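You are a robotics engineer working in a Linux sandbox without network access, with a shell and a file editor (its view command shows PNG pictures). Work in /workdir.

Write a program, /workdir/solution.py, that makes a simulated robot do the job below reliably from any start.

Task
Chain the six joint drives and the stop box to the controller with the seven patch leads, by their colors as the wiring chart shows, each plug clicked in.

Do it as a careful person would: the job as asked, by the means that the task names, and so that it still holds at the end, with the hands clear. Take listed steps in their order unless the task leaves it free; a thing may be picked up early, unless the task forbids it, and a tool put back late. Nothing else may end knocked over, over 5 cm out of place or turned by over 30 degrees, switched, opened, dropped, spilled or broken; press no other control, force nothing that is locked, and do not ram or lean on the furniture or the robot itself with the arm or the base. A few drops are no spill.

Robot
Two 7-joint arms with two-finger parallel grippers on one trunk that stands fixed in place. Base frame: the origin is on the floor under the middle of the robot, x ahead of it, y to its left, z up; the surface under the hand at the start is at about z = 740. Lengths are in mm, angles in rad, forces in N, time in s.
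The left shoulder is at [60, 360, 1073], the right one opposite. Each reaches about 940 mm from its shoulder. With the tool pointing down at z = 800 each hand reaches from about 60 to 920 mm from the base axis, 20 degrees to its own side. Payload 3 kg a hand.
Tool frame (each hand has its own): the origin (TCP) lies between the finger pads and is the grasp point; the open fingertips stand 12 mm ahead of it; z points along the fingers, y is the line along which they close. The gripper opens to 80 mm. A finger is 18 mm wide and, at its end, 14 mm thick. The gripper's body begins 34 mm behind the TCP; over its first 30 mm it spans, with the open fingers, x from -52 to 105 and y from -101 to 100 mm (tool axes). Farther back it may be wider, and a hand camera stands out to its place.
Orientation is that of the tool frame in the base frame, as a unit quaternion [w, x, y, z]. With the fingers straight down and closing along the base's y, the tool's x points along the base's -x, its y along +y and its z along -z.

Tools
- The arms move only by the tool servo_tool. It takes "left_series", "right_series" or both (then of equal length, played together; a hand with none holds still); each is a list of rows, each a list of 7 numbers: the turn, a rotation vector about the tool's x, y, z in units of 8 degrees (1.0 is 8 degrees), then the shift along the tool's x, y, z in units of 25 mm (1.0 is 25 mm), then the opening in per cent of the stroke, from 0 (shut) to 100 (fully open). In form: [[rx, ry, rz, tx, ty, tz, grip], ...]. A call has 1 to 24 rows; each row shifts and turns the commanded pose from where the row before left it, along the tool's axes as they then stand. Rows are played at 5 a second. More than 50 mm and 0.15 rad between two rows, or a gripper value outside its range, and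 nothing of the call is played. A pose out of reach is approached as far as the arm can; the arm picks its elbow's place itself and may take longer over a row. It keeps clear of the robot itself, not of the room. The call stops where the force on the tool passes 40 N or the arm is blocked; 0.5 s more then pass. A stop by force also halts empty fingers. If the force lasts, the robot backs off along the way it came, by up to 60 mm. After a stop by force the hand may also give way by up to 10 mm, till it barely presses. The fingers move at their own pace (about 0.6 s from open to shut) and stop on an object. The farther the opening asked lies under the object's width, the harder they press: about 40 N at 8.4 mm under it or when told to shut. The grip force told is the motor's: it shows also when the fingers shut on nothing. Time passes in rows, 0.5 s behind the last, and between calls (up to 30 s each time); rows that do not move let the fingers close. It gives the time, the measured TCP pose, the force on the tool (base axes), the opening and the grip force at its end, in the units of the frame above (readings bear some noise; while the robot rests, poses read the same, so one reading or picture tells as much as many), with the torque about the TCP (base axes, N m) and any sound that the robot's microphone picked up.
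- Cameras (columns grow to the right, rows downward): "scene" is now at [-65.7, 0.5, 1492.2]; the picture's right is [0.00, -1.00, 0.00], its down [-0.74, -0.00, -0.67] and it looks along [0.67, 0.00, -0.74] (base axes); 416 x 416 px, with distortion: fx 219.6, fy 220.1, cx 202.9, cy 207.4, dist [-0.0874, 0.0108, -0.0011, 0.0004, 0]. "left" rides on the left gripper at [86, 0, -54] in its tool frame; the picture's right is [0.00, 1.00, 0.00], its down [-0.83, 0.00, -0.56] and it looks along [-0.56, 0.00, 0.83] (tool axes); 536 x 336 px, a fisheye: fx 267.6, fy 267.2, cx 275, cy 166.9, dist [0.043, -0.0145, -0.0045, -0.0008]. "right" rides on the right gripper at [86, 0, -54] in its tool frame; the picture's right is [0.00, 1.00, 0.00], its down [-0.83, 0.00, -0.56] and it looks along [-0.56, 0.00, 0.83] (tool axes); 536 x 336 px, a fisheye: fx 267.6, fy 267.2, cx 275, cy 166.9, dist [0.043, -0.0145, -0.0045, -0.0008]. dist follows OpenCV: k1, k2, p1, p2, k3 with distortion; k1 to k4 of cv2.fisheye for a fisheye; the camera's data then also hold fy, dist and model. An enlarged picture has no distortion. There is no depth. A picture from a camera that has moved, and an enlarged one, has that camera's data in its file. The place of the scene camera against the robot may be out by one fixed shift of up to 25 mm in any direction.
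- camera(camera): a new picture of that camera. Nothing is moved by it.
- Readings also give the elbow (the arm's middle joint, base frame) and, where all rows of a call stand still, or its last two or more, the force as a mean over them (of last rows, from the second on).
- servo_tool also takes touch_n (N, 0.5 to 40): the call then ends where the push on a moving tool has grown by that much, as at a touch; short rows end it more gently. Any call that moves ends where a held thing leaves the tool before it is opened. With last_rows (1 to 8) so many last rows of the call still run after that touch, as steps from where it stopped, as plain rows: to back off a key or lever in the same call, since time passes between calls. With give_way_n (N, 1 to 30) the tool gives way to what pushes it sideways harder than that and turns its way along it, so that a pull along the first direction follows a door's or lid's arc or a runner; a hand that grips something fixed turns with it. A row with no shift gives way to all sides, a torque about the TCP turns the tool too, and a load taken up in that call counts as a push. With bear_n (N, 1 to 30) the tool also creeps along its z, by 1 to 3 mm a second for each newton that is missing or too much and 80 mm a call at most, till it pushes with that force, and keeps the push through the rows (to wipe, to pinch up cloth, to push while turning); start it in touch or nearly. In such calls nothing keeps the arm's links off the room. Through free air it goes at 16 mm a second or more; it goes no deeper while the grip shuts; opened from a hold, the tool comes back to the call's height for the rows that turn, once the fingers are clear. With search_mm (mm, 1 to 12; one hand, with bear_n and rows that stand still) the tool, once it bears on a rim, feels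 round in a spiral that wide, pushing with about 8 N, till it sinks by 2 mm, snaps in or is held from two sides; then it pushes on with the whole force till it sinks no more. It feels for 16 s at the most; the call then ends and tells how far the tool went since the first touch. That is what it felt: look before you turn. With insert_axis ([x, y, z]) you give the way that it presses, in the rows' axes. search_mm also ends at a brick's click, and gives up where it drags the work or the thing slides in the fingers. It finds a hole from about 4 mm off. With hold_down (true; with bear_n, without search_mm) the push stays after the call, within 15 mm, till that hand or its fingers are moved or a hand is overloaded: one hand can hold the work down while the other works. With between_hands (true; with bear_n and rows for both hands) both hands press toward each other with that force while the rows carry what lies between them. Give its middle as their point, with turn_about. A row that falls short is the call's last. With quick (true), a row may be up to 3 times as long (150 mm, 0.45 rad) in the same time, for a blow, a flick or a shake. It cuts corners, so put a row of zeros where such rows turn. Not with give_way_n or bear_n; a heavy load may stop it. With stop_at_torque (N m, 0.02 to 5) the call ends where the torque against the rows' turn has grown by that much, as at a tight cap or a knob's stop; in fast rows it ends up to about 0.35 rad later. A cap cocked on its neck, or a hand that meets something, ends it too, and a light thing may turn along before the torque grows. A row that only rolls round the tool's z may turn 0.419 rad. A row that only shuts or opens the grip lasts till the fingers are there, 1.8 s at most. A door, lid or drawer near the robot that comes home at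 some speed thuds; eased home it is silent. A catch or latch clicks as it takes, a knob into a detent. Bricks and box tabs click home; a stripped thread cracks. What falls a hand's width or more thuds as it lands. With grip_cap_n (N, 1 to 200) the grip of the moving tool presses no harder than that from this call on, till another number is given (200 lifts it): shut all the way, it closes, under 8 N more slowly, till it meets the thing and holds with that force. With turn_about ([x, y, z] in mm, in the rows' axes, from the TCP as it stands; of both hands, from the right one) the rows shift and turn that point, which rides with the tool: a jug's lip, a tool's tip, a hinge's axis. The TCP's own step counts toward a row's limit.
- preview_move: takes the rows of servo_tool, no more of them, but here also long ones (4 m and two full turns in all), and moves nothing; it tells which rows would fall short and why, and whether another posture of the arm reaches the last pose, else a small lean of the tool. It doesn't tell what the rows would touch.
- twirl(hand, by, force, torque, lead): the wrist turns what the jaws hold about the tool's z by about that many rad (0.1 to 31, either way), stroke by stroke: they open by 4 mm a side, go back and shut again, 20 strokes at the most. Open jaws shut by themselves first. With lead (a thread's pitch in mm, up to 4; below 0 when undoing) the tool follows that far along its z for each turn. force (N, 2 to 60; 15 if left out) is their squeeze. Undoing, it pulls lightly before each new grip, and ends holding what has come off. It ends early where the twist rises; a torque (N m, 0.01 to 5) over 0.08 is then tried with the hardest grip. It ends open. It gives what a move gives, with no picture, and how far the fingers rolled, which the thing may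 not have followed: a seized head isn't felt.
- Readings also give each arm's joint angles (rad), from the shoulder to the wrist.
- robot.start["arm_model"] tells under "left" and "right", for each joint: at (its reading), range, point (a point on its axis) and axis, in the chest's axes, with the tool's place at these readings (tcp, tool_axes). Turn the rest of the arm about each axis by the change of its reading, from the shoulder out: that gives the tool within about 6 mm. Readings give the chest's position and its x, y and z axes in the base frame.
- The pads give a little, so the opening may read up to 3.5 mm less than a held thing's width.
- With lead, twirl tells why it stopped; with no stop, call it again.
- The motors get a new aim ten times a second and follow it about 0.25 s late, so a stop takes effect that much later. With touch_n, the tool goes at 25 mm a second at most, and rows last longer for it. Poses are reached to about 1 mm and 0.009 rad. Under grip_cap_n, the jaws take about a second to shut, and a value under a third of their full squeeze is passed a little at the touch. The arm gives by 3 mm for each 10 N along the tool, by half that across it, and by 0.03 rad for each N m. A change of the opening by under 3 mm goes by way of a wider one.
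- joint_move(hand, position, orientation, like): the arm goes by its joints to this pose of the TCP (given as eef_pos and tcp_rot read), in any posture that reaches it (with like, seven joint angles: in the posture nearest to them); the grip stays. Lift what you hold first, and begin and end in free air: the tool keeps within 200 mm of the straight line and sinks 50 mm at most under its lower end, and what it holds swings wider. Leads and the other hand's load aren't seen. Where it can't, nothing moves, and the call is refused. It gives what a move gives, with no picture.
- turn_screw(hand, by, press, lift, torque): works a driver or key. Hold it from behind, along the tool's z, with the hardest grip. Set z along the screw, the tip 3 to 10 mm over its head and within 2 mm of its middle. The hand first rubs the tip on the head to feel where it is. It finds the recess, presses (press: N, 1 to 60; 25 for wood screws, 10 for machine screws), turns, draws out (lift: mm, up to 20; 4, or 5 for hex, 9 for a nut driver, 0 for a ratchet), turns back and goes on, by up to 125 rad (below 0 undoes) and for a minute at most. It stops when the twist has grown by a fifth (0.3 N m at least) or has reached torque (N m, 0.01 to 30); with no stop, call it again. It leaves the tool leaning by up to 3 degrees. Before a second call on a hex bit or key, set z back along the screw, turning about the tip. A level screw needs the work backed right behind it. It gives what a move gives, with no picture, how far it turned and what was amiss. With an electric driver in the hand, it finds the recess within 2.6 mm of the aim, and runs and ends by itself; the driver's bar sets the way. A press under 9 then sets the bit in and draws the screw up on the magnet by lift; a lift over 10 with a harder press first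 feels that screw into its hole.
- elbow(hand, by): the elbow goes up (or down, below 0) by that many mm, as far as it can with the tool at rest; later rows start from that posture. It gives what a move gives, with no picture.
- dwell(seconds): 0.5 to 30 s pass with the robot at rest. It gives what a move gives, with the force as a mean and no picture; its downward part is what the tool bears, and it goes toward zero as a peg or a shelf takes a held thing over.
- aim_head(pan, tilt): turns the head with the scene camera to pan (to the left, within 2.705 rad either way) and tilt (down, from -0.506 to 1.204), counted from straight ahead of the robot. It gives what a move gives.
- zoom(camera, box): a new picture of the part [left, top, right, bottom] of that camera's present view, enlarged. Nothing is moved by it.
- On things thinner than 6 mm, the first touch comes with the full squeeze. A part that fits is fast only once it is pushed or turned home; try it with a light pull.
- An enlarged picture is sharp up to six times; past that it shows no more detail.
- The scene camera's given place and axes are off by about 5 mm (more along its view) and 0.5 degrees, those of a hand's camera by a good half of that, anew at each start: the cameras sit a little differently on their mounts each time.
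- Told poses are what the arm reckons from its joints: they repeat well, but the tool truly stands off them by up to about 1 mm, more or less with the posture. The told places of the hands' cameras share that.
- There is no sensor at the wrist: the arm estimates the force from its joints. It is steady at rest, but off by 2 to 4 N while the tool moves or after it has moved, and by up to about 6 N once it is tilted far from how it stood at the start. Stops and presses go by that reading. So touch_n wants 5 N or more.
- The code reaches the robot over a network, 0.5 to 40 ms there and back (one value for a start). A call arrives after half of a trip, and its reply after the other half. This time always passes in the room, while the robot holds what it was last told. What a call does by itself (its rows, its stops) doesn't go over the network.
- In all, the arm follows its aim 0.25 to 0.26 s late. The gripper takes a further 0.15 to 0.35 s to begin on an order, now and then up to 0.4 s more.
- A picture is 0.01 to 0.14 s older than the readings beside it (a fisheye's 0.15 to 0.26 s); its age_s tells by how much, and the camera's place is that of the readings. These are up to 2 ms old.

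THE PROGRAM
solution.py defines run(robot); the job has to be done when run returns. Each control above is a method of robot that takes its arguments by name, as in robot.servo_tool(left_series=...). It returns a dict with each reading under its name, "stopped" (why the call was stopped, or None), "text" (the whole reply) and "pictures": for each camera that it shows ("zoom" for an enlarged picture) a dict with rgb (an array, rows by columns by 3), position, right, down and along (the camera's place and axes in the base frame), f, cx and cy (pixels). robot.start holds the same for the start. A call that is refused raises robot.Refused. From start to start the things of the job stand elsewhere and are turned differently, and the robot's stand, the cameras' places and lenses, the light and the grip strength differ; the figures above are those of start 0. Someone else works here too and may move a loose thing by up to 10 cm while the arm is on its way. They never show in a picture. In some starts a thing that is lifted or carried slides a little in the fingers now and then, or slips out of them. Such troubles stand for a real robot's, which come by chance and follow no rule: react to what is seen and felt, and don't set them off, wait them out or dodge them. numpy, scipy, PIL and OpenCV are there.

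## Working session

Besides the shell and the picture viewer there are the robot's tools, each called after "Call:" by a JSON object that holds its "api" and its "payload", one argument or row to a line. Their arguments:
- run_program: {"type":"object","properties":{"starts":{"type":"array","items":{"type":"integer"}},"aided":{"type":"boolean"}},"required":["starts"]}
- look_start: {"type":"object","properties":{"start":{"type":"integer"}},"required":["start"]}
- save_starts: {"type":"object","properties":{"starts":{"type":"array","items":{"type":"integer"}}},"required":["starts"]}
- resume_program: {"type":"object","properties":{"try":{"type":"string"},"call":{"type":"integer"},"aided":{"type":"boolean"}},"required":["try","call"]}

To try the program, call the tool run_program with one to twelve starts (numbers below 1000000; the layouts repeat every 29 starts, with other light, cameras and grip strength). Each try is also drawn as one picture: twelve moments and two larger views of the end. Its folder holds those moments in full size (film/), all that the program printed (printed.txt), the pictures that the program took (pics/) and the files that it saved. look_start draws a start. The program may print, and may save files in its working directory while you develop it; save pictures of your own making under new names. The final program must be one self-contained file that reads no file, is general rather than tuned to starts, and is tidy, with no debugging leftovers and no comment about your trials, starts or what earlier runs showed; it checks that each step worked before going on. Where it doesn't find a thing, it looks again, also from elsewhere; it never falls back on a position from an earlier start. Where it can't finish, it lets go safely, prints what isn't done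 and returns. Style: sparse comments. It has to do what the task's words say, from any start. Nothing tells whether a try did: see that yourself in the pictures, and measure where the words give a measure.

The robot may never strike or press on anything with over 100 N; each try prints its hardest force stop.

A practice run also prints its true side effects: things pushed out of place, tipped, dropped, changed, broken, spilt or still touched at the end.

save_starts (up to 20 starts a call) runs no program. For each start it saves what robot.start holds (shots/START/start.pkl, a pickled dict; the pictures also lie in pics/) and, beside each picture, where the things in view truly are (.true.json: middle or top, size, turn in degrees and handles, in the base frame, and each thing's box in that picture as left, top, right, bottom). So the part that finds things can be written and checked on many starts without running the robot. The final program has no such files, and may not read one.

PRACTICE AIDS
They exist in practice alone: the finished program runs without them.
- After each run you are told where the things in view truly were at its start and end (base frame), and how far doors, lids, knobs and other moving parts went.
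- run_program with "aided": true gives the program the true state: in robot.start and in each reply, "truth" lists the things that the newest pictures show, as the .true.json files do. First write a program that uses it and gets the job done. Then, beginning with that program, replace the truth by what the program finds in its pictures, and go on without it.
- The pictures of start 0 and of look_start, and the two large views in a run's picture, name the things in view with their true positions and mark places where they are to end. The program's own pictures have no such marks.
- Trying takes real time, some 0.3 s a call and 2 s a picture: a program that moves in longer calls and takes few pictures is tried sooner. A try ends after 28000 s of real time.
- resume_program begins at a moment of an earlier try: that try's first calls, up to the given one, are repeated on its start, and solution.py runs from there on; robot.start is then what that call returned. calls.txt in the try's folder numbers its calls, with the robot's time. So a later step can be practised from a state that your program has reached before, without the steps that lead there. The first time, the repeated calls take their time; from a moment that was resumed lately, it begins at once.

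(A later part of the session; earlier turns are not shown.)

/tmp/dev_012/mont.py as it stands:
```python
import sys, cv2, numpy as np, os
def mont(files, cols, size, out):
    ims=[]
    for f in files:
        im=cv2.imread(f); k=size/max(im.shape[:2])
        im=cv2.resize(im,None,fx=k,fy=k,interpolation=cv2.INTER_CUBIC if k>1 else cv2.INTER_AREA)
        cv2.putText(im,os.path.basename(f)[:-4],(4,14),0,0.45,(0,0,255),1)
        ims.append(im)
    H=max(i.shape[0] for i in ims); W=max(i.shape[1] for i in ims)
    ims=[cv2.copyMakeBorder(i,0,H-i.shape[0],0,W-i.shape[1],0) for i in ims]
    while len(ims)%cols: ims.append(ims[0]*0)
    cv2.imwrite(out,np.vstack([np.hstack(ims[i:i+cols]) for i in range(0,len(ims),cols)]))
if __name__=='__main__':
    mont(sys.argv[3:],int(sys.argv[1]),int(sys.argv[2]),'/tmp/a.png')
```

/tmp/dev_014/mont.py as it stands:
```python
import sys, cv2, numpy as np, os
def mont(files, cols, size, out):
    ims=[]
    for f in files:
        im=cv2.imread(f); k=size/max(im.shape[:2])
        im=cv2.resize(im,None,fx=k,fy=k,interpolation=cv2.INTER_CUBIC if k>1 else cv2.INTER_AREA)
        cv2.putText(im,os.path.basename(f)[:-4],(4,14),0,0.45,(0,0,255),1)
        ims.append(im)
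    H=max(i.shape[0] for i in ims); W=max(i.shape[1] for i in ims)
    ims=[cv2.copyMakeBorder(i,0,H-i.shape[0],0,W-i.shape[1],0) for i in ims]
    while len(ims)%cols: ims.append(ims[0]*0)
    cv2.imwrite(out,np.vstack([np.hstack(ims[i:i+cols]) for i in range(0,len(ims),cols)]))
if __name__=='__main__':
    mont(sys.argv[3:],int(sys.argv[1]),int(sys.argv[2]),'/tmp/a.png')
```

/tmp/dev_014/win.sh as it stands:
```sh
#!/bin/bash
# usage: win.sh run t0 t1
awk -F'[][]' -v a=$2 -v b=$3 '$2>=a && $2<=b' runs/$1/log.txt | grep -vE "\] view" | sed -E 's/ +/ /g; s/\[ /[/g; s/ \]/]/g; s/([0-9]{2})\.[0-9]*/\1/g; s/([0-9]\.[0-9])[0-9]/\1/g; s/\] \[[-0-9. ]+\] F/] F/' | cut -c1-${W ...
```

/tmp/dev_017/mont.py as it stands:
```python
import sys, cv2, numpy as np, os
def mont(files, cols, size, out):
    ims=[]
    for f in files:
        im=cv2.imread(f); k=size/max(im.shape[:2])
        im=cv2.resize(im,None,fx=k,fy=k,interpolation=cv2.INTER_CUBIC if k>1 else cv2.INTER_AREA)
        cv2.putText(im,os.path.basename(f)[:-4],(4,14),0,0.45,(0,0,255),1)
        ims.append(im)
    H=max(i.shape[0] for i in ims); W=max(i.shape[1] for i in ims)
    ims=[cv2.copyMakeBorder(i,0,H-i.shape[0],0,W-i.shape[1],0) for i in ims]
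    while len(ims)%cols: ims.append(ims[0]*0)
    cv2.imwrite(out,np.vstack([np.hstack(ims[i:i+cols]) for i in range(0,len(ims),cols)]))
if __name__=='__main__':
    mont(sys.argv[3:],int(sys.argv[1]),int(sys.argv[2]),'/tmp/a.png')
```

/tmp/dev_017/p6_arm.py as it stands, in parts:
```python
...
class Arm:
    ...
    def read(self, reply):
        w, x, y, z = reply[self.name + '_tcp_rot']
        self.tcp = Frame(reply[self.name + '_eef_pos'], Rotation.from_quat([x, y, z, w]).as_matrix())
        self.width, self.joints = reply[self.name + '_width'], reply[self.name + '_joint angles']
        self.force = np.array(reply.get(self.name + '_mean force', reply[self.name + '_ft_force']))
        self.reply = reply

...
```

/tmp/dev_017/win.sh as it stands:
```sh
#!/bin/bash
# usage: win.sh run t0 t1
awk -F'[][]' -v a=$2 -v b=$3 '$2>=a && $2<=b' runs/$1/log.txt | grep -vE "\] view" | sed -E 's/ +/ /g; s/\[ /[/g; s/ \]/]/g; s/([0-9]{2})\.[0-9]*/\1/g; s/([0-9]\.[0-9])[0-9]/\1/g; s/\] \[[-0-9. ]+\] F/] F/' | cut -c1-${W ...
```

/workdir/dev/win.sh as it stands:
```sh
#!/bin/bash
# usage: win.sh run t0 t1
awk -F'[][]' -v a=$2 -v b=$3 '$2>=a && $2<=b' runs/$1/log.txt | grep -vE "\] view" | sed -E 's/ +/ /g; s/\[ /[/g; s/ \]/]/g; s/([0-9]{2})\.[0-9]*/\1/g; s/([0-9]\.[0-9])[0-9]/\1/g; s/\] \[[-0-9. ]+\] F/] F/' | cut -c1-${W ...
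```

View /tmp/a.png

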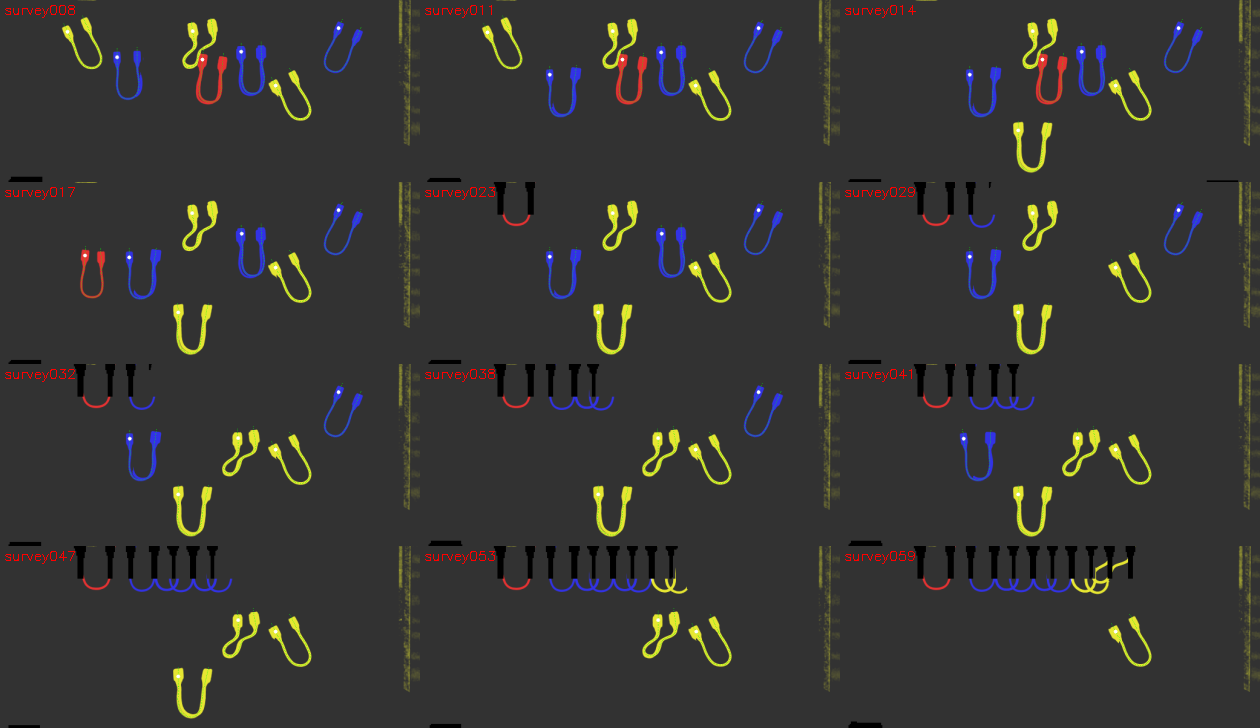

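```bash
cd /workdir; W=150 dev/win.sh 017_start301 436 456; echo; W=150 dev/win.sh 017_start296 328 343; echo; W=150 dev/win.sh 017_start312 212 222
```

```text
[438] PUSH 10 reached [0.6 0.2 0.0] heard snap went [[5.9, 0.3, 0.1]] it sank and bears again, or is held fro F [-8.3 -1.0 -0.8] w 15
[440] right opening 28 w 28 F [-2.7 -0.5 0.0] None
[441] right at [762 -252 847] err [0.1 -0.0 -1.1] F [-0.2 0. 0.9] w 28 j [0.3 0.6 -0.1 1.8 0.1 0.2 -3.0] 
[442] right at [686 -313 846] err [0.2 0.2 -0.0] F [-1.7 0.2 1.1] w 36 j [0.2 0.5 -0.1 2.2 0.0 -0.1 -3.1] 
[442] fit 50 q 0.9 world [745 -333 751] ypr [-30 18 8.7]
[442] second 11 plug [-46 -80 -40] -30 cost 6.2 tcp [-45 -545 -34] yaw -0.2
[444] right at [741 -333 782] err [0.4 -0.2 -0.1] F [-1.7 0.7 1.5] w 36 j [0.0 0.8 -0.0 2.0 0.0 -0.4 -3.1] 
[446] right at [746 -333 760] err [-0.0 0.1 -0.3] F [-2.5 0.6 2.3] w 36 j [0.0 0.9 -0.0 1.9 0.0 -0.4 -3.1] 
[447] right opening 14 w 28 F [-2.1 0.7 1.9] stopped in row 1 (right hand): the held thing left the tool; the commanded pose is now the measured one
[449] right at [746 -333 757] err [-0.1 0.1 -0.3] F [-1.3 2. 0.6] w 21 j [0.0 0.9 -0.0 1.9 0.0 -0.4 -3.1] 
[450] right opening 0 w 14 F [-3.5 1.4 1.2] None
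[450] right at [742 -333 759] err [0.4 0.6 0.1] F [-0.2 1.9 0.2] w 14 j [0.0 0.9 -0.0 1.9 0.0 -0.4 -3.1] 
[452] right at [731 -298 802] err [-0.0 -0.3 -0.2] F [-2.1 0.1 0.5] w 14 j [0.2 0.7 -0.0 2.0 0.1 -0.4 -3.1] 
[452] fit 51 q 0.6 world [749 -299 793] ypr [-6.3 -32 3.0]
[452] TROUBLE the held plug was not seen well
[453] right at [747 -314 766] err [-5.4 0.7 0.8] F [-17 1. 4.2] w 14 j [0.1 0.8 -0.0 1.9 0.0 -0.4 -3.0] 
[455] right at [747 -314 758] err [0.5 -0.2 1.9] F [-1.5 -0.5 5.2] w 14 j [0.1 0.9 -0.0 1.9 0.0 -0.4 -3.0] 

[328] right swing [670 -249 952] 0.9 [0.2 0.2 -0.0 2.2 -0.1 0.3 -2.8] None
[330] right at [670 -249 861] err [-0.4 -0.2 -0.0] F [2.1 0.2 0.6] w 33 j [0.2 0.4 -0.0 2.2 -0.2 0.1 -2.7] 
[330] fit 39 q 1.0 world [747 -231 746] ypr [1.3 -1.0 1.7]
[330] grip plan 4.0 [742 -232 756] 34 cable False yaw 1.4 lean 42 room 2.0
[332] right at [737 -232 778] err [-0. -0.8 0.3] F [0.5 0.1 -0.6] w 33 j [0.5 0.9 -0.4 1.9 -0.2 -0.4 -2.5] 
[334] right at [742 -232 756] err [0.4 0.1 0.5] F [1.2 0.8 -0.1] w 33 j [0.5 0.9 -0.4 1.9 -0.1 -0.4 -2.5] 
[335] right opening 0 w 15 F [1.2 0.6 -0.1] None
[337] right at [730 -232 951] err [-1.4 -0.4 0.0] F [1.5 0.3 -0.3] w 15 j [0.5 0.4 -0.4 2.1 -0.3 -0.1 -2.5] 
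[339] right at [730 -79 951] err [-1. 0.3 0.5] F [0.2 -0.3 -0.5] w 15 j [0.9 0.6 -0.6 1.9 -0.1 0.0 -2.4] 
[341] right at [730 -79 803] err [-0.5 -0. 0.0] F [1.4 0.8 -0.9] w 15 j [0.9 0.9 -0.5 1.8 -0.1 -0.1 -2.2] 
[341] fit 40 q 0.9 world [735 -79 790] ypr [0.0 -26 1.3]
[341] held [-4.5 -0.3 13] lean 14 room 0.2 0.0
[341] TROUBLE the plug sits badly in the fingers

[212] right swing [540 -500 1130] 0.7 [0.0 -0.3 -0.2 2.4 -0.2 0.7 -2.7] None
[213] right at [540 -500 1130] err [0.1 0.3 0.] F [-0.1 0.2 -0.5] w 80 j [0.0 -0.3 -0.2 2.4 -0.3 0.7 -2.7] 
[217] left swing [564 -299 951] 0.4 [1.2 1.0 -0.5 0.9 0.1 1.0 -2.1] None
[219] left at [564 -299 861] err [-0.1 0.3 0.0] F [-0.6 -0.4 0.7] w 33 j [1.2 1.1 -0.4 0.9 0.1 0.9 -2.1] 
[219] fit 27 q 0.9 world [653 -285 745] ypr [-31 0.9 4.5]
[219] TROUBLE the fingers have no room at the blue plug
[220] left at [564 -299 951] err [-0.7 -0.1 0.4] F [-2.5 -0.7 1.8] w 33 j [1.2 1.0 -0.5 0.9 0.1 1.0 -2.1] 
```

```bash
cd /workdir; python3 dev/mont.py 4 320 runs/017_start301/fit05[0-3].jpg runs/017_start296/fit039.jpg runs/017_start296/fit040.jpg runs/017_start312/fit027.jpg runs/017_start312/survey026.png;  W=150 dev/win.sh 017_start301 455 490
```

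```text
[455] right at [747 -314 758] err [0.5 -0.2 1.9] F [-1.5 -0.5 5.2] w 14 j [0.1 0.9 -0.0 1.9 0.0 -0.4 -3.0] 
[456] right opening 27 w 27 F [-1.2 -0.1 3.2] None
[457] right at [732 -314 803] err [-0.0 0.5 -0.] F [0. -0.4 0.9] w 27 j [0.1 0.7 -0.0 2.0 0.1 -0.4 -3.1] 
[458] right opening 40 w 40 F [-0.3 -0.4 0.7] None
[459] right at [717 -314 863] err [0.0 -0.3 0.7] F [-1.6 1.2 0.9] w 40 j [0.1 0.5 -0.0 2.1 0.1 -0.3 -3.1] 
[461] right at [682 -251 866] err [-0.2 0.0 0.4] F [-1.4 0.1 0.4] w 59 j [0.4 0.5 -0.2 2.2 0.2 -0.1 -3.0] 
[461] fit 52 q 0.9 world [778 -254 791] ypr [0.3 -0.0 -0.0]
[461] inspect 10 0.9 [-0.2 -2.1 -0.1]
[462] right at [682 -251 951] err [-0.1 0.1 -0.5] F [-1.8 -0.4 0.5] w 59 j [0.7 0.3 -0.5 2.2 0.2 0.0 -3.0] 
[464] right swing [571 -247 1127] 0.6 [0.3 -0.2 -0.0 2.3 -0.1 0.7 -2.7] None
[465] right at [572 -247 1126] err [0.0 0.3 0.0] F [0.0 1.1 0.6] w 79 j [0.3 -0.2 -0.0 2.3 -0.1 0.7 -2.7] 
[467] left swing [574 163 1126] 1.3 [0.2 -0.2 0.1 2.2 -0.1 0.7 -2.6] None
[470] left at [573 162 1126] err [-0.1 -0.4 -0.1] F [-0.1 -0.0 -0.3] w 79 j [0.2 -0.2 0.1 2.2 -0.1 0.7 -2.6] 
[470] survey 54 y2(-275,-255,1) y1?(-18,-527,-9) over: []
[472] right swing [687 -314 951] 1.0 [-0.0 0.2 0.0 2.2 -0.4 0.0 -2.6] None
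[475] right at [686 -313 846] err [-0.6 0.2 0.3] F [-1.2 0.8 0.8] w 35 j [0.2 0.5 -0.2 2.2 -0.5 -0.1 -2.5] 
[475] fit 55 q 0.9 world [772 -315 748] ypr [-8.1 12 11]
[475] second 11 plug [-19 -62 -42] -8.1 cost 14 tcp [-28 -525 -34] yaw 15
[477] right at [758 -313 781] err [0.0 0.0 1.6] F [-0.7 0.4 1.4] w 35 j [-0.0 0.8 -0.0 1.8 -0.7 -0.4 -2.7] 
[478] right at [763 -313 759] err [-0.6 0.6 1.3] F [-1.4 1.2 1.8] w 35 j [-0.0 0.9 -0.0 1.8 -0.6 -0.4 -2.7] 
[480] right opening 14 w 16 F [-4.2 -0.3 2.0] None
[480] right at [763 -313 757] err [-1.2 -0.6 2.2] F [-5.1 -0.9 4.2] w 15 j [-0.0 0.9 -0.0 1.8 -0.6 -0.4 -2.7] 
[481] right opening 0 w 15 F [-5. -0.5 4.] None
[483] right at [733 -313 759] err [-0.4 0.0 0.8] F [-0.8 1. 1.5] w 15 j [0.0 0.9 -0.1 1.9 -0.6 -0.5 -2.7] 
[484] right at [722 -298 804] err [0.0 0.2 1.2] F [-1.9 -0.4 0.1] w 15 j [0.3 0.7 -0.3 2.1 -0.2 -0.4 -2.6] 
[484] fit 56 q 0.9 world [732 -298 793] ypr [-0.8 5.5 -0.0]
[484] held [-0.6 0.2 15] lean 47 room 9.0 0.0
[486] right at [743 -298 803] err [-0.3 0.7 0.5] F [-1.4 1. -0.2] w 15 j [0.4 0.8 -0.3 2.0 -0.1 -0.5 -2.6] 
[487] right at [751 -299 803] err [-0.4 -0.1 0.4] F [-1.8 0.8 0.1] w 15 j [0.4 0.8 -0.3 2. -0.1 -0.5 -2.6] 
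```

View /tmp/a.png

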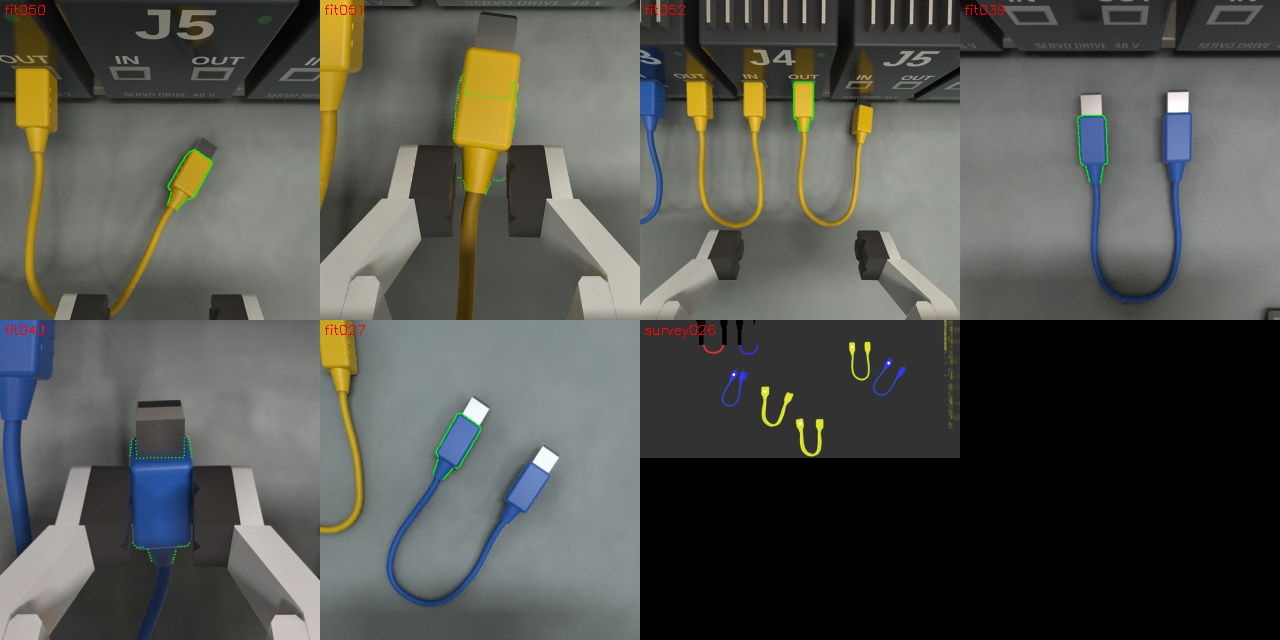

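```bash
cd /workdir; python3 - <<'E'
import glob,re,numpy as np
for d in sorted(glob.glob('runs/01[457]_start*')):
    t=open(d+'/log.txt').read()
    w=[float(x) for x in re.findall(r'opening 0 w ([\d.]+)',t)]
    w=np.array(w); p=w[(w>12)]
    print(d[5:], 'med %.2f'%np.median(p), 'odd', np.round(p[np.abs(p-np.median(p))>0.3],2), end=' | ')
E
```

```text
014_start40 med 15.20 odd [14.8 14.8 14.8 14.8 14.8 14.8 14.8] | 014_start41 med 15.20 odd [] | 014_start42 med 15.10 odd [15.4 14.6] | 014_start43 med 15.20 odd [] | 014_start44 med 15.10 odd [] | 014_start45 med 15.10 odd [] | 014_start47 med 15.40 odd [15. 15. 15.] | 014_start48 med 15.30 odd [] | 014_start49 med 15.30 odd [] | 014_start50 med 15.50 odd [15.2 15.2 15.2 15.2 15.2 15.2] | 014_start51 med 15.20 odd [] | 014_start53 med 15.20 odd [] | 015_start101 med 15.20 odd [] | 015_start109 med 15.40 odd [] | 015_start138 med 15.50 odd [15.1 15.1 15.1] | 015_start29 med 15.20 odd [] | 015_start30 med 15.40 odd [15.1 15.1 15.1 15.1 15.1 15.1 15.1] | 015_start69 med 15.30 odd [] | 015_start72 med 15.10 odd [] | 015_start74 med 15.30 odd [] | 015_start76 med 15.10 odd [] | 015_start80 med 15.50 odd [] | 015_start82 med 15.40 odd [] | 015_start85 med 15.40 odd [] | 017_start290 med 15.60 odd [] | 017_start292 med 15.40 odd [15.1 15.1 15.1 15.1 15.1 15.1 15.1] | 017_start296 med 15.40 odd [14.8 15.1 15.1 15.1] | 017_start298 med 15.20 odd [] | 017_start299 med 15.10 odd [15.4 15.4 15.4] | 017_start300 med 15.30 odd [] | 017_start301 med 15.30 odd [15.  15.  15.  15.  15.  14.4 15. ] | 017_start304 med 15.50 odd [15.1 15.1 15.1] | 017_start308 med 15.60 odd [] | 017_start312 med 15.30 odd [] | 017_start314 med 15.10 odd [15.4 15.4] | 017_start317 med 15.40 odd [15.1 15.1 15.1 15.1 15.1] | 
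```

```bash
cd /workdir; grep -hE "opening [0-9.]+ w" runs/01[457]_start*/log.txt | awk '{o=$0; sub(/.*opening /,"",o); split(o,a," "); k=(a[1]==0?"shut":(a[1]<15?"light":"open")); s=($0 ~ /stopped/)?"stopped":"ok"; c[k" "s]++} END{for(k in c) print k,c[k]}'; grep -E "opening [0-9.]+ w.*stopped" runs/01[457]_start*/log.txt | sed -E 's/ +/ /g' | cut -c1-170
```

```text
shut stopped 1
open ok 837
light ok 262
shut ok 660
light stopped 3
runs/014_start42/log.txt:[ 468.4] right opening 14.80 w 28.60 F [0.53 0.78 0.76] stopped in row 1 (right hand): the held thing left the tool; the commanded pose is now th
runs/014_start51/log.txt:[ 318.7] left opening 0 w 10.70 F [-2.78 0.4 3.54] stopped in row 1 (left hand): the force on the tool passed its limit at 40 N (the readings are
runs/017_start296/log.txt:[ 153.4] left opening 14.80 w 28.80 F [-1.27 0.01 -0.9 ] stopped in row 1 (left hand): the held thing left the tool; the commanded pose is now t
runs/017_start301/log.txt:[ 447.6] right opening 14.80 w 28.60 F [-2.13 0.72 1.94] stopped in row 1 (right hand): the held thing left the tool; the commanded pose is now 
```

Call:
{"api": "run_program", "payload": {
  "starts": [291,293,294,295,297,302,303,305,306,307,309,310]
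}}

```text
start 291: the program ran to its end; ended at 556 s after 375 calls; force stops 0; side effects: none; picture: runs/018_start291/film.png
truly, at the start (base frame, mm): red patch lead middle [638.0, 10.0, 743.0]; red plug middle [707.0, 36.0, 747.0], turned -89.0 degrees; red plug middle [707.0, -14.0, 747.0], turned -89.0 degrees; blue patch lead middle [581.0, 234.0, 744.0]; blue plug middle [655.0, 231.0, 747.0], turned -112.0 degrees; blue plug middle [636.0, 185.0, 747.0], turned -112.0 degrees; blue patch lead middle [687.0, -146.0, 743.0]; blue plug middle [756.0, -121.0, 747.0], turned -90.0 degrees; blue plug middle [757.0, -171.0, 747.0], turned -90.0 degrees; blue patch lead middle [663.0, -281.0, 743.0]; blue plug middle [735.0, -266.0, 747.0], turned -98.0 degrees; blue plug middle [728.0, -316.0, 747.0], turned -98.0 degrees; yellow patch lead middle [651.0, 232.0, 743.0]; yellow plug middle [706.0, 282.0, 747.0], turned -68.0 degrees; yellow plug middle [724.0, 235.0, 747.0], turned -68.0 degrees; yellow patch lead middle [675.0, 146.0, 743.0]
truly, at the end (base frame, mm): red patch lead middle [711.0, 279.0, 788.0]; red plug middle [780.0, 312.0, 792.0], turned -90.0 degrees; red plug middle [780.0, 245.0, 793.0], turned -90.0 degrees; blue patch lead middle [711.0, 173.0, 788.0]; blue plug middle [780.0, 199.0, 792.0], turned -90.0 degrees; blue plug middle [780.0, 146.0, 793.0], turned -90.0 degrees; blue patch lead middle [710.0, 83.0, 788.0]; blue plug middle [780.0, 106.0, 792.0], turned -90.0 degrees; blue plug middle [780.0, 60.0, 793.0], turned -90.0 degrees; blue patch lead middle [710.0, -3.0, 788.0]; blue plug middle [780.0, 20.0, 792.0], turned -90.0 degrees; blue plug middle [780.0, -26.0, 793.0], turned -90.0 degrees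; yellow patch lead middle [710.0, -175.0, 788.0]; yellow plug middle [780.0, -152.0, 792.0], turned -90.0 degrees; yellow plug middle [780.0, -197.0, 793.0], turned -90.0 degrees; yellow patch lead middle [710.0, -261.0, 788.0]
All seven leads are clicked in.

start 293: the program ran to its end; ended at 583 s after 390 calls; force stops 0; side effects: none; picture: runs/018_start293/film.png
truly, at the start (base frame, mm): red patch lead middle [629.0, -150.0, 743.0]; red plug middle [693.0, -135.0, 747.0], turned -84.0 degrees; red plug middle [698.0, -185.0, 747.0], turned -84.0 degrees; blue patch lead middle [633.0, -6.0, 743.0]; blue plug middle [704.0, 11.0, 747.0], turned -96.0 degrees; blue plug middle [699.0, -38.0, 747.0], turned -96.0 degrees; blue patch lead middle [523.0, -205.0, 743.0]; blue plug middle [590.0, -174.0, 747.0], turned -85.0 degrees; blue plug middle [595.0, -224.0, 747.0], turned -84.0 degrees; blue patch lead middle [569.0, -376.0, 743.0]; blue plug middle [641.0, -361.0, 747.0], turned -98.0 degrees; blue plug middle [633.0, -411.0, 747.0], turned -98.0 degrees; yellow patch lead middle [543.0, 199.0, 743.0]; yellow plug middle [606.0, 238.0, 747.0], turned -79.0 degrees; yellow plug middle [616.0, 189.0, 747.0], turned -79.0 degrees; yellow patch lead middle [633.0, 85.0, 743.0]
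truly, at the end (base frame, mm): red patch lead middle [664.0, 193.0, 787.0]; red plug middle [730.0, 212.0, 792.0], turned -90.0 degrees; red plug middle [730.0, 145.0, 792.0], turned -90.0 degrees; blue patch lead middle [661.0, 73.0, 788.0]; blue plug middle [730.0, 99.0, 792.0], turned -90.0 degrees; blue plug middle [730.0, 46.0, 793.0], turned -90.0 degrees; blue patch lead middle [661.0, -103.0, 787.0]; blue plug middle [730.0, -80.0, 792.0], turned -90.0 degrees; blue plug middle [730.0, -126.0, 792.0], turned -90.0 degrees; blue patch lead middle [660.0, -16.0, 787.0]; blue plug middle [730.0, 7.0, 792.0], turned -90.0 degrees; blue plug middle [730.0, -40.0, 793.0], turned -90.0 degrees; yellow patch lead middle [660.0, -189.0, 787.0]; yellow plug middle [730.0, -166.0, 792.0], turned -90.0 degrees; yellow plug middle [730.0, -212.0, 793.0], turned -90.0 degrees; yellow patch lead middle [660.0, -275.0, 787.0]
All seven leads are clicked in.

start 294: the program ran to its end; ended at 522 s after 350 calls; force stops 0; side effects: none; picture: runs/018_start294/film.png
truly, at the start (base frame, mm): red patch lead middle [616.0, -93.0, 743.0]; red plug middle [687.0, -74.0, 747.0], turned -95.0 degrees; red plug middle [682.0, -124.0, 747.0], turned -95.0 degrees; blue patch lead middle [545.0, 118.0, 743.0]; blue plug middle [618.0, 110.0, 747.0], turned -116.0 degrees; blue plug middle [596.0, 65.0, 747.0], turned -116.0 degrees; blue patch lead middle [563.0, -195.0, 743.0]; blue plug middle [632.0, -168.0, 747.0], turned -88.0 degrees; blue plug middle [633.0, -218.0, 747.0], turned -88.0 degrees; blue patch lead middle [621.0, -365.0, 743.0]; blue plug middle [695.0, -370.0, 747.0], turned -114.0 degrees; blue plug middle [674.0, -416.0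, 747.0], turned -114.0 degrees; yellow patch lead middle [641.0, 227.0, 743.0]; yellow plug middle [715.0, 226.0, 747.0], turned -111.0 degrees; yellow plug middle [697.0, 179.0, 747.0], turned -111.0 degrees; yellow patch lead middle [659.0, 89.0, 743.0]
truly, at the end (base frame, mm): red patch lead middle [711.0, 178.0, 787.0]; red plug middle [780.0, 212.0, 792.0], turned -89.0 degrees; red plug middle [780.0, 145.0, 792.0], turned -90.0 degrees; blue patch lead middle [710.0, -102.0, 787.0]; blue plug middle [780.0, -80.0, 792.0], turned -90.0 degrees; blue plug middle [780.0, -126.0, 793.0], turned -90.0 degrees; blue patch lead middle [711.0, 73.0, 788.0]; blue plug middle [780.0, 99.0, 792.0], turned -90.0 degrees; blue plug middle [780.0, 46.0, 793.0], turned -90.0 degrees; blue patch lead middle [710.0, -17.0, 788.0]; blue plug middle [780.0, 6.0, 792.0], turned -89.0 degrees; blue plug middle [780.0, -40.0, 793.0], turned -90.0 degrees; yellow patch lead middle [710.0, -275.0, 788.0]; yellow plug middle [780.0, -252.0, 792.0], turned -90.0 degrees; yellow plug middle [780.0, -298.0, 793.0], turned -90.0 degrees; yellow patch lead middle [720.0, -384.0, 789.0]
All seven leads are clicked in.

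start 295: the program ran to its end; ended at 584 s after 394 calls; force stops 0; side effects: none; picture: runs/018_start295/film.png
truly, at the start (base frame, mm): red patch lead middle [590.0, -96.0, 743.0]; red plug middle [662.0, -79.0, 747.0], turned -96.0 degrees; red plug middle [656.0, -128.0, 747.0], turned -96.0 degrees; blue patch lead middle [677.0, 129.0, 743.0]; blue plug middle [750.0, 138.0, 747.0], turned -103.0 degrees; blue plug middle [739.0, 90.0, 747.0], turned -102.0 degrees; blue patch lead middle [590.0, -196.0, 743.0]; blue plug middle [661.0, -174.0, 747.0], turned -93.0 degrees; blue plug middle [658.0, -224.0, 747.0], turned -93.0 degrees; blue patch lead middle [661.0, -382.0, 743.0]; blue plug middle [730.0, -406.0, 747.0], turned -128.0 degrees; blue plug middle [699.0, -445.0, 747.0], turned -128.0 degrees; yellow patch lead middle [577.0, 220.0, 743.0]; yellow plug middle [651.0, 214.0, 747.0], turned -115.0 degrees; yellow plug middle [629.0, 168.0, 747.0], turned -114.0 degrees; yellow patch lead middle [597.0, 14.0, 743.0]
truly, at the end (base frame, mm): red patch lead middle [711.0, 178.0, 787.0]; red plug middle [780.0, 212.0, 792.0], turned -90.0 degrees; red plug middle [780.0, 145.0, 792.0], turned -90.0 degrees; blue patch lead middle [710.0, -103.0, 788.0]; blue plug middle [780.0, -80.0, 792.0], turned -90.0 degrees; blue plug middle [780.0, -126.0, 793.0], turned -90.0 degrees; blue patch lead middle [711.0, 72.0, 787.0]; blue plug middle [780.0, 99.0, 792.0], turned -90.0 degrees; blue plug middle [780.0, 46.0, 792.0], turned -90.0 degrees; blue patch lead middle [710.0, -16.0, 788.0]; blue plug middle [780.0, 6.0, 792.0], turned -90.0 degrees; blue plug middle [780.0, -40.0, 793.0], turned -91.0 degrees;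 yellow patch lead middle [710.0, -189.0, 788.0]; yellow plug middle [780.0, -166.0, 792.0], turned -90.0 degrees; yellow plug middle [780.0, -212.0, 793.0], turned -90.0 degrees; yellow patch lead middle [710.0, -275.0, 788.0]
All seven leads are clicked in.

start 297: the program ran to its end; ended at 776 s after 518 calls; force stops 0; side effects: none; picture: runs/018_start297/film.png
truly, at the start (base frame, mm): red patch lead middle [677.0, -222.0, 743.0]; red plug middle [733.0, -175.0, 747.0], turned -70.0 degrees; red plug middle [750.0, -222.0, 747.0], turned -70.0 degrees; blue patch lead middle [584.0, 61.0, 743.0]; blue plug middle [652.0, 89.0, 747.0], turned -87.0 degrees; blue plug middle [655.0, 39.0, 747.0], turned -87.0 degrees; blue patch lead middle [602.0, -235.0, 743.0]; blue plug middle [674.0, -217.0, 747.0], turned -95.0 degrees; blue plug middle [669.0, -266.0, 747.0], turned -95.0 degrees; blue patch lead middle [668.0, -500.0, 743.0]; blue plug middle [724.0, -453.0, 747.0], turned -70.0 degrees; blue plug middle [742.0, -500.0, 747.0], turned -70.0 degrees; yellow patch lead middle [694.0, 70.0, 744.0]; yellow plug middle [741.0, 66.0, 747.0], turned -89.0 degrees; yellow plug middle [742.0, 16.0, 747.0], turned -89.0 degrees; yellow patch lead middle [616.0, -127.0, 743.0]
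truly, at the end (base frame, mm): red patch lead middle [711.0, 128.0, 787.0]; red plug middle [780.0, 162.0, 792.0], turned -90.0 degrees; red plug middle [780.0, 95.0, 792.0], turned -90.0 degrees; blue patch lead middle [710.0, 23.0, 787.0]; blue plug middle [780.0, 49.0, 792.0], turned -90.0 degrees; blue plug middle [780.0, -4.0, 793.0], turned -90.0 degrees; blue patch lead middle [710.0, -153.0, 788.0]; blue plug middle [780.0, -130.0, 792.0], turned -89.0 degrees; blue plug middle [780.0, -176.0, 793.0], turned -90.0 degrees; blue patch lead middle [711.0, -67.0, 787.0]; blue plug middle [780.0, -44.0, 791.0], turned -90.0 degrees; blue plug middle [780.0, -90.0, 793.0], turned -90.0 degrees; yellow patch lead middle [732.0, -295.0, 791.0]; yellow plug middle [780.0, -302.0, 793.0], turned -90.0 degrees; yellow plug middle [780.0, -348.0, 793.0], turned -90.0 degrees; yellow patch lead middle [710.0, -411.0, 788.0]
All seven leads are clicked in.

start 302: the program ran to its end; ended at 545 s after 372 calls; force stops 0; side effects: none; picture: runs/018_start302/film.png
truly, at the start (base frame, mm): red patch lead middle [631.0, -120.0, 743.0]; red plug middle [689.0, -91.0, 747.0], turned -87.0 degrees; red plug middle [692.0, -141.0, 747.0], turned -87.0 degrees; blue patch lead middle [503.0, 86.0, 743.0]; blue plug middle [572.0, 111.0, 747.0], turned -90.0 degrees; blue plug middle [572.0, 61.0, 747.0], turned -89.0 degrees; blue patch lead middle [520.0, -144.0, 743.0]; blue plug middle [585.0, -110.0, 747.0], turned -82.0 degrees; blue plug middle [592.0, -159.0, 747.0], turned -82.0 degrees; blue patch lead middle [627.0, -450.0, 743.0]; blue plug middle [700.0, -448.0, 747.0], turned -107.0 degrees; blue plug middle [685.0, -495.0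, 747.0], turned -107.0 degrees; yellow patch lead middle [541.0, 252.0, 743.0]; yellow plug middle [615.0, 251.0, 747.0], turned -111.0 degrees; yellow plug middle [597.0, 204.0, 747.0], turned -111.0 degrees; yellow patch lead middle [615.0, 21.0, 743.0]
truly, at the end (base frame, mm): red patch lead middle [670.0, 178.0, 788.0]; red plug middle [730.0, 212.0, 792.0], turned -89.0 degrees; red plug middle [730.0, 145.0, 792.0], turned -90.0 degrees; blue patch lead middle [660.0, -17.0, 788.0]; blue plug middle [730.0, 6.0, 792.0], turned -90.0 degrees; blue plug middle [730.0, -40.0, 793.0], turned -90.0 degrees; blue patch lead middle [661.0, -103.0, 788.0]; blue plug middle [730.0, -80.0, 792.0], turned -89.0 degrees; blue plug middle [730.0, -126.0, 793.0], turned -90.0 degrees; blue patch lead middle [661.0, 74.0, 787.0]; blue plug middle [730.0, 99.0, 792.0], turned -90.0 degrees; blue plug middle [730.0, 47.0, 792.0], turned -91.0 degrees; yellow patch lead middle [660.0, -275.0, 787.0]; yellow plug middle [730.0, -252.0, 792.0], turned -90.0 degrees; yellow plug middle [730.0, -298.0, 793.0], turned -90.0 degrees; yellow patch lead middle [660.0, -361.0, 788.0]
All seven leads are clicked in.

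start 303: the program ran to its end; ended at 552 s after 372 calls; force stops 0; side effects: none; picture: runs/018_start303/film.png
truly, at the start (base frame, mm): red patch lead middle [680.0, -53.0, 743.0]; red plug middle [751.0, -39.0, 747.0], turned -97.0 degrees; red plug middle [746.0, -88.0, 747.0], turned -97.0 degrees; blue patch lead middle [552.0, 235.0, 743.0]; blue plug middle [624.0, 221.0, 747.0], turned -121.0 degrees; blue plug middle [599.0, 178.0, 747.0], turned -121.0 degrees; blue patch lead middle [576.0, -113.0, 743.0]; blue plug middle [645.0, -86.0, 747.0], turned -88.0 degrees; blue plug middle [646.0, -136.0, 747.0], turned -88.0 degrees; blue patch lead middle [662.0, -362.0, 743.0]; blue plug middle [732.0, -339.0, 747.0], turned -92.0 degrees; blue plug middle [730.0, -389.0, 747.0], turned -92.0 degrees; yellow patch lead middle [647.0, 292.0, 743.0]; yellow plug middle [703.0, 341.0, 747.0], turned -69.0 degrees; yellow plug middle [721.0, 294.0, 747.0], turned -69.0 degrees; yellow patch lead middle [675.0, 139.0, 743.0]
truly, at the end (base frame, mm): red patch lead middle [711.0, 281.0, 787.0]; red plug middle [780.0, 312.0, 792.0], turned -90.0 degrees; red plug middle [780.0, 246.0, 792.0], turned -90.0 degrees; blue patch lead middle [711.0, 83.0, 788.0]; blue plug middle [780.0, 106.0, 792.0], turned -90.0 degrees; blue plug middle [780.0, 60.0, 793.0], turned -90.0 degrees; blue patch lead middle [711.0, 172.0, 788.0]; blue plug middle [780.0, 199.0, 792.0], turned -89.0 degrees; blue plug middle [780.0, 146.0, 793.0], turned -90.0 degrees; blue patch lead middle [710.0, -2.0, 788.0]; blue plug middle [780.0, 20.0, 792.0], turned -90.0 degrees; blue plug middle [780.0, -26.0, 793.0], turned -90.0 degrees; yellow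 patch lead middle [710.0, -175.0, 788.0]; yellow plug middle [780.0, -152.0, 792.0], turned -90.0 degrees; yellow plug middle [780.0, -198.0, 793.0], turned -90.0 degrees; yellow patch lead middle [710.0, -89.0, 788.0]
All seven leads are clicked in.

start 305: the program ran to its end; ended at 543 s after 372 calls; force stops 0; side effects: none; picture: runs/018_start305/film.png
truly, at the start (base frame, mm): red patch lead middle [656.0, -74.0, 743.0]; red plug middle [730.0, -72.0, 747.0], turned -108.0 degrees; red plug middle [714.0, -120.0, 747.0], turned -108.0 degrees; blue patch lead middle [608.0, 94.0, 743.0]; blue plug middle [671.0, 132.0, 747.0], turned -79.0 degrees; blue plug middle [681.0, 83.0, 747.0], turned -79.0 degrees; blue patch lead middle [607.0, -203.0, 743.0]; blue plug middle [671.0, -168.0, 747.0], turned -81.0 degrees; blue plug middle [679.0, -217.0, 747.0], turned -81.0 degrees; blue patch lead middle [637.0, -406.0, 743.0]; blue plug middle [709.0, -423.0, 747.0], turned -123.0 degrees; blue plug middle [681.0, -465.0, 747.0], turned -123.0 degrees; yellow patch lead middle [608.0, 226.0, 743.0]; yellow plug middle [671.0, 266.0, 747.0], turned -78.0 degrees; yellow plug middle [682.0, 217.0, 747.0], turned -78.0 degrees; yellow patch lead middle [558.0, 22.0, 743.0]
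truly, at the end (base frame, mm): red patch lead middle [711.0, 178.0, 787.0]; red plug middle [780.0, 212.0, 792.0], turned -89.0 degrees; red plug middle [780.0, 145.0, 792.0], turned -90.0 degrees; blue patch lead middle [711.0, -102.0, 788.0]; blue plug middle [780.0, -80.0, 792.0], turned -90.0 degrees; blue plug middle [780.0, -126.0, 793.0], turned -90.0 degrees; blue patch lead middle [711.0, 73.0, 787.0]; blue plug middle [780.0, 99.0, 792.0], turned -90.0 degrees; blue plug middle [780.0, 46.0, 792.0], turned -90.0 degrees; blue patch lead middle [711.0, -16.0, 788.0]; blue plug middle [780.0, 6.0, 792.0], turned -90.0 degrees; blue plug middle [780.0, -39.0, 793.0], turned -90.0 degrees; yellow patch lead middle [710.0, -361.0, 788.0]; yellow plug middle [780.0, -338.0, 792.0], turned -90.0 degrees; yellow plug middle [780.0, -384.0, 793.0], turned -90.0 degrees; yellow patch lead middle [710.0, -275.0, 788.0]
All seven leads are clicked in.

start 306: the program ran to its end; ended at 654 s after 449 calls; force stops 0; side effects: none; picture: runs/018_start306/film.png
truly, at the start (base frame, mm): red patch lead middle [610.0, -13.0, 743.0]; red plug middle [672.0, 27.0, 747.0], turned -77.0 degrees; red plug middle [683.0, -22.0, 747.0], turned -77.0 degrees; blue patch lead middle [496.0, 229.0, 743.0]; blue plug middle [570.0, 231.0, 747.0], turned -108.0 degrees; blue plug middle [554.0, 183.0, 747.0], turned -108.0 degrees; blue patch lead middle [508.0, -107.0, 743.0]; blue plug middle [580.0, -90.0, 747.0], turned -96.0 degrees; blue plug middle [575.0, -140.0, 747.0], turned -96.0 degrees; blue patch lead middle [557.0, -307.0, 743.0]; blue plug middle [619.0, -267.0, 747.0], turned -77.0 degrees; blue plug middle [630.0, -316.0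, 747.0], turned -77.0 degrees; yellow patch lead middle [556.0, 318.0, 743.0]; yellow plug middle [617.0, 360.0, 747.0], turned -75.0 degrees; yellow plug middle [630.0, 312.0, 747.0], turned -75.0 degrees; yellow patch lead middle [601.0, 103.0, 743.0]
truly, at the end (base frame, mm): red patch lead middle [661.0, 278.0, 787.0]; red plug middle [730.0, 312.0, 791.0], turned -90.0 degrees; red plug middle [730.0, 245.0, 793.0], turned -90.0 degrees; blue patch lead middle [661.0, -3.0, 787.0]; blue plug middle [730.0, 20.0, 792.0], turned -90.0 degrees; blue plug middle [730.0, -26.0, 793.0], turned -90.0 degrees; blue patch lead middle [661.0, 173.0, 788.0]; blue plug middle [730.0, 199.0, 792.0], turned -90.0 degrees; blue plug middle [730.0, 146.0, 793.0], turned -90.0 degrees; blue patch lead middle [660.0, 84.0, 788.0]; blue plug middle [730.0, 106.0, 792.0], turned -89.0 degrees; blue plug middle [730.0, 61.0, 793.0], turned -90.0 degrees; yellow patch lead middle [660.0, -261.0, 788.0]; yellow plug middle [730.0, -238.0, 792.0], turned -90.0 degrees; yellow plug middle [730.0, -284.0, 793.0], turned -90.0 degrees; yellow patch lead middle [660.0, -176.0, 788.0]
All seven leads are clicked in.

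start 307: the program ran to its end; ended at 629 s after 425 calls; force stops 0; side effects: none; picture: runs/018_start307/film.png
truly, at the start (base frame, mm): red patch lead middle [543.0, -84.0, 743.0]; red plug middle [615.0, -66.0, 747.0], turned -96.0 degrees; red plug middle [609.0, -116.0, 747.0], turned -96.0 degrees; blue patch lead middle [494.0, 88.0, 743.0]; blue plug middle [554.0, 131.0, 747.0], turned -74.0 degrees; blue plug middle [568.0, 83.0, 747.0], turned -74.0 degrees; blue patch lead middle [638.0, -134.0, 745.0]; blue plug middle [690.0, -78.0, 747.0], turned -83.0 degrees; blue plug middle [696.0, -128.0, 747.0], turned -83.0 degrees; blue patch lead middle [597.0, -389.0, 743.0]; blue plug middle [665.0, -360.0, 747.0], turned -87.0 degrees; blue plug middle [668.0, -410.0, 747.0], turned -87.0 degrees; yellow patch lead middle [604.0, 129.0, 743.0]; yellow plug middle [657.0, 143.0, 747.0], turned -75.0 degrees; yellow plug middle [670.0, 94.0, 747.0], turned -75.0 degrees; yellow patch lead middle [587.0, -7.0, 743.0]
truly, at the end (base frame, mm): red patch lead middle [661.0, 179.0, 788.0]; red plug middle [730.0, 212.0, 792.0], turned -90.0 degrees; red plug middle [730.0, 145.0, 793.0], turned -90.0 degrees; blue patch lead middle [661.0, -102.0, 785.0]; blue plug middle [730.0, -80.0, 792.0], turned -90.0 degrees; blue plug middle [730.0, -126.0, 792.0], turned -90.0 degrees; blue patch lead middle [669.0, 50.0, 788.0]; blue plug middle [730.0, 99.0, 792.0], turned -90.0 degrees; blue plug middle [730.0, 46.0, 792.0], turned -89.0 degrees; blue patch lead middle [661.0, -16.0, 788.0]; blue plug middle [730.0, 6.0, 792.0], turned -90.0 degrees; blue plug middle [730.0, -39.0, 793.0], turned -90.0 degrees; yellow patch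 lead middle [675.0, -163.0, 791.0]; yellow plug middle [730.0, -166.0, 792.0], turned -90.0 degrees; yellow plug middle [730.0, -212.0, 793.0], turned -90.0 degrees; yellow patch lead middle [660.0, -361.0, 788.0]
All seven leads are clicked in.

start 309: the program ran to its end; ended at 612 s after 426 calls; force stops 0; side effects: none; picture: runs/018_start309/film.png
truly, at the start (base frame, mm): red patch lead middle [635.0, -53.0, 743.0]; red plug middle [705.0, -30.0, 747.0], turned -92.0 degrees; red plug middle [703.0, -80.0, 747.0], turned -92.0 degrees; blue patch lead middle [594.0, 138.0, 743.0]; blue plug middle [664.0, 161.0, 747.0], turned -91.0 degrees; blue plug middle [663.0, 111.0, 747.0], turned -91.0 degrees; blue patch lead middle [686.0, -206.0, 743.0]; blue plug middle [755.0, -178.0, 747.0], turned -87.0 degrees; blue plug middle [757.0, -228.0, 747.0], turned -87.0 degrees; blue patch lead middle [698.0, -457.0, 743.0]; blue plug middle [744.0, -400.0, 747.0], turned -59.0 degrees; blue plug middle [770.0, -443.0, 747.0], turned -59.0 degrees; yellow patch lead middle [657.0, 245.0, 743.0]; yellow plug middle [703.0, 303.0, 747.0], turned -59.0 degrees; yellow plug middle [729.0, 260.0, 747.0], turned -59.0 degrees; yellow patch lead middle [575.0, 52.0, 743.0]
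truly, at the end (base frame, mm): red patch lead middle [711.0, 228.0, 788.0]; red plug middle [780.0, 262.0, 792.0], turned -90.0 degrees; red plug middle [780.0, 195.0, 793.0], turned -90.0 degrees; blue patch lead middle [711.0, 122.0, 786.0]; blue plug middle [780.0, 149.0, 792.0], turned -90.0 degrees; blue plug middle [780.0, 96.0, 792.0], turned -90.0 degrees; blue patch lead middle [711.0, 34.0, 787.0]; blue plug middle [780.0, 56.0, 792.0], turned -90.0 degrees; blue plug middle [780.0, 10.0, 792.0], turned -90.0 degrees; blue patch lead middle [710.0, -52.0, 788.0]; blue plug middle [780.0, -30.0, 792.0], turned -90.0 degrees; blue plug middle [780.0, -76.0, 793.0], turned -90.0 degrees; yellow patch lead middle [710.0, -225.0, 788.0]; yellow plug middle [780.0, -202.0, 792.0], turned -90.0 degrees; yellow plug middle [780.0, -248.0, 793.0], turned -90.0 degrees; yellow patch lead middle [710.0, -139.0, 787.0]
All seven leads are clicked in.

start 310: the program ran to its end; ended at 563 s after 394 calls; force stops 0; side effects: none; picture: runs/018_start310/film.png
truly, at the start (base frame, mm): red patch lead middle [629.0, 50.0, 743.0]; red plug middle [702.0, 63.0, 747.0], turned -100.0 degrees; red plug middle [692.0, 14.0, 747.0], turned -100.0 degrees; blue patch lead middle [548.0, 186.0, 743.0]; blue plug middle [609.0, 227.0, 747.0], turned -76.0 degrees; blue plug middle [621.0, 179.0, 747.0], turned -76.0 degrees; blue patch lead middle [635.0, -204.0, 743.0]; blue plug middle [704.0, -177.0, 747.0], turned -88.0 degrees; blue plug middle [705.0, -227.0, 747.0], turned -88.0 degrees; blue patch lead middle [614.0, -354.0, 743.0]; blue plug middle [688.0, -345.0, 747.0], turned -103.0 degrees; blue plug middle [677.0, -394.0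, 747.0], turned -103.0 degrees; yellow patch lead middle [564.0, 317.0, 743.0]; yellow plug middle [634.0, 341.0, 747.0], turned -91.0 degrees; yellow plug middle [634.0, 291.0, 747.0], turned -91.0 degrees; yellow patch lead middle [543.0, 111.0, 743.0]
truly, at the end (base frame, mm): red patch lead middle [661.0, 278.0, 788.0]; red plug middle [730.0, 312.0, 792.0], turned -90.0 degrees; red plug middle [730.0, 245.0, 793.0], turned -90.0 degrees; blue patch lead middle [660.0, -3.0, 787.0]; blue plug middle [730.0, 20.0, 792.0], turned -90.0 degrees; blue plug middle [730.0, -26.0, 793.0], turned -89.0 degrees; blue patch lead middle [661.0, 173.0, 788.0]; blue plug middle [730.0, 199.0, 792.0], turned -90.0 degrees; blue plug middle [730.0, 146.0, 793.0], turned -90.0 degrees; blue patch lead middle [661.0, 84.0, 788.0]; blue plug middle [730.0, 106.0, 792.0], turned -90.0 degrees; blue plug middle [730.0, 61.0, 793.0], turned -90.0 degrees; yellow patch lead middle [660.0, -89.0, 788.0]; yellow plug middle [730.0, -66.0, 792.0], turned -90.0 degrees; yellow plug middle [730.0, -112.0, 793.0], turned -90.0 degrees; yellow patch lead middle [660.0, -175.0, 788.0]
All seven leads are clicked in.
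```

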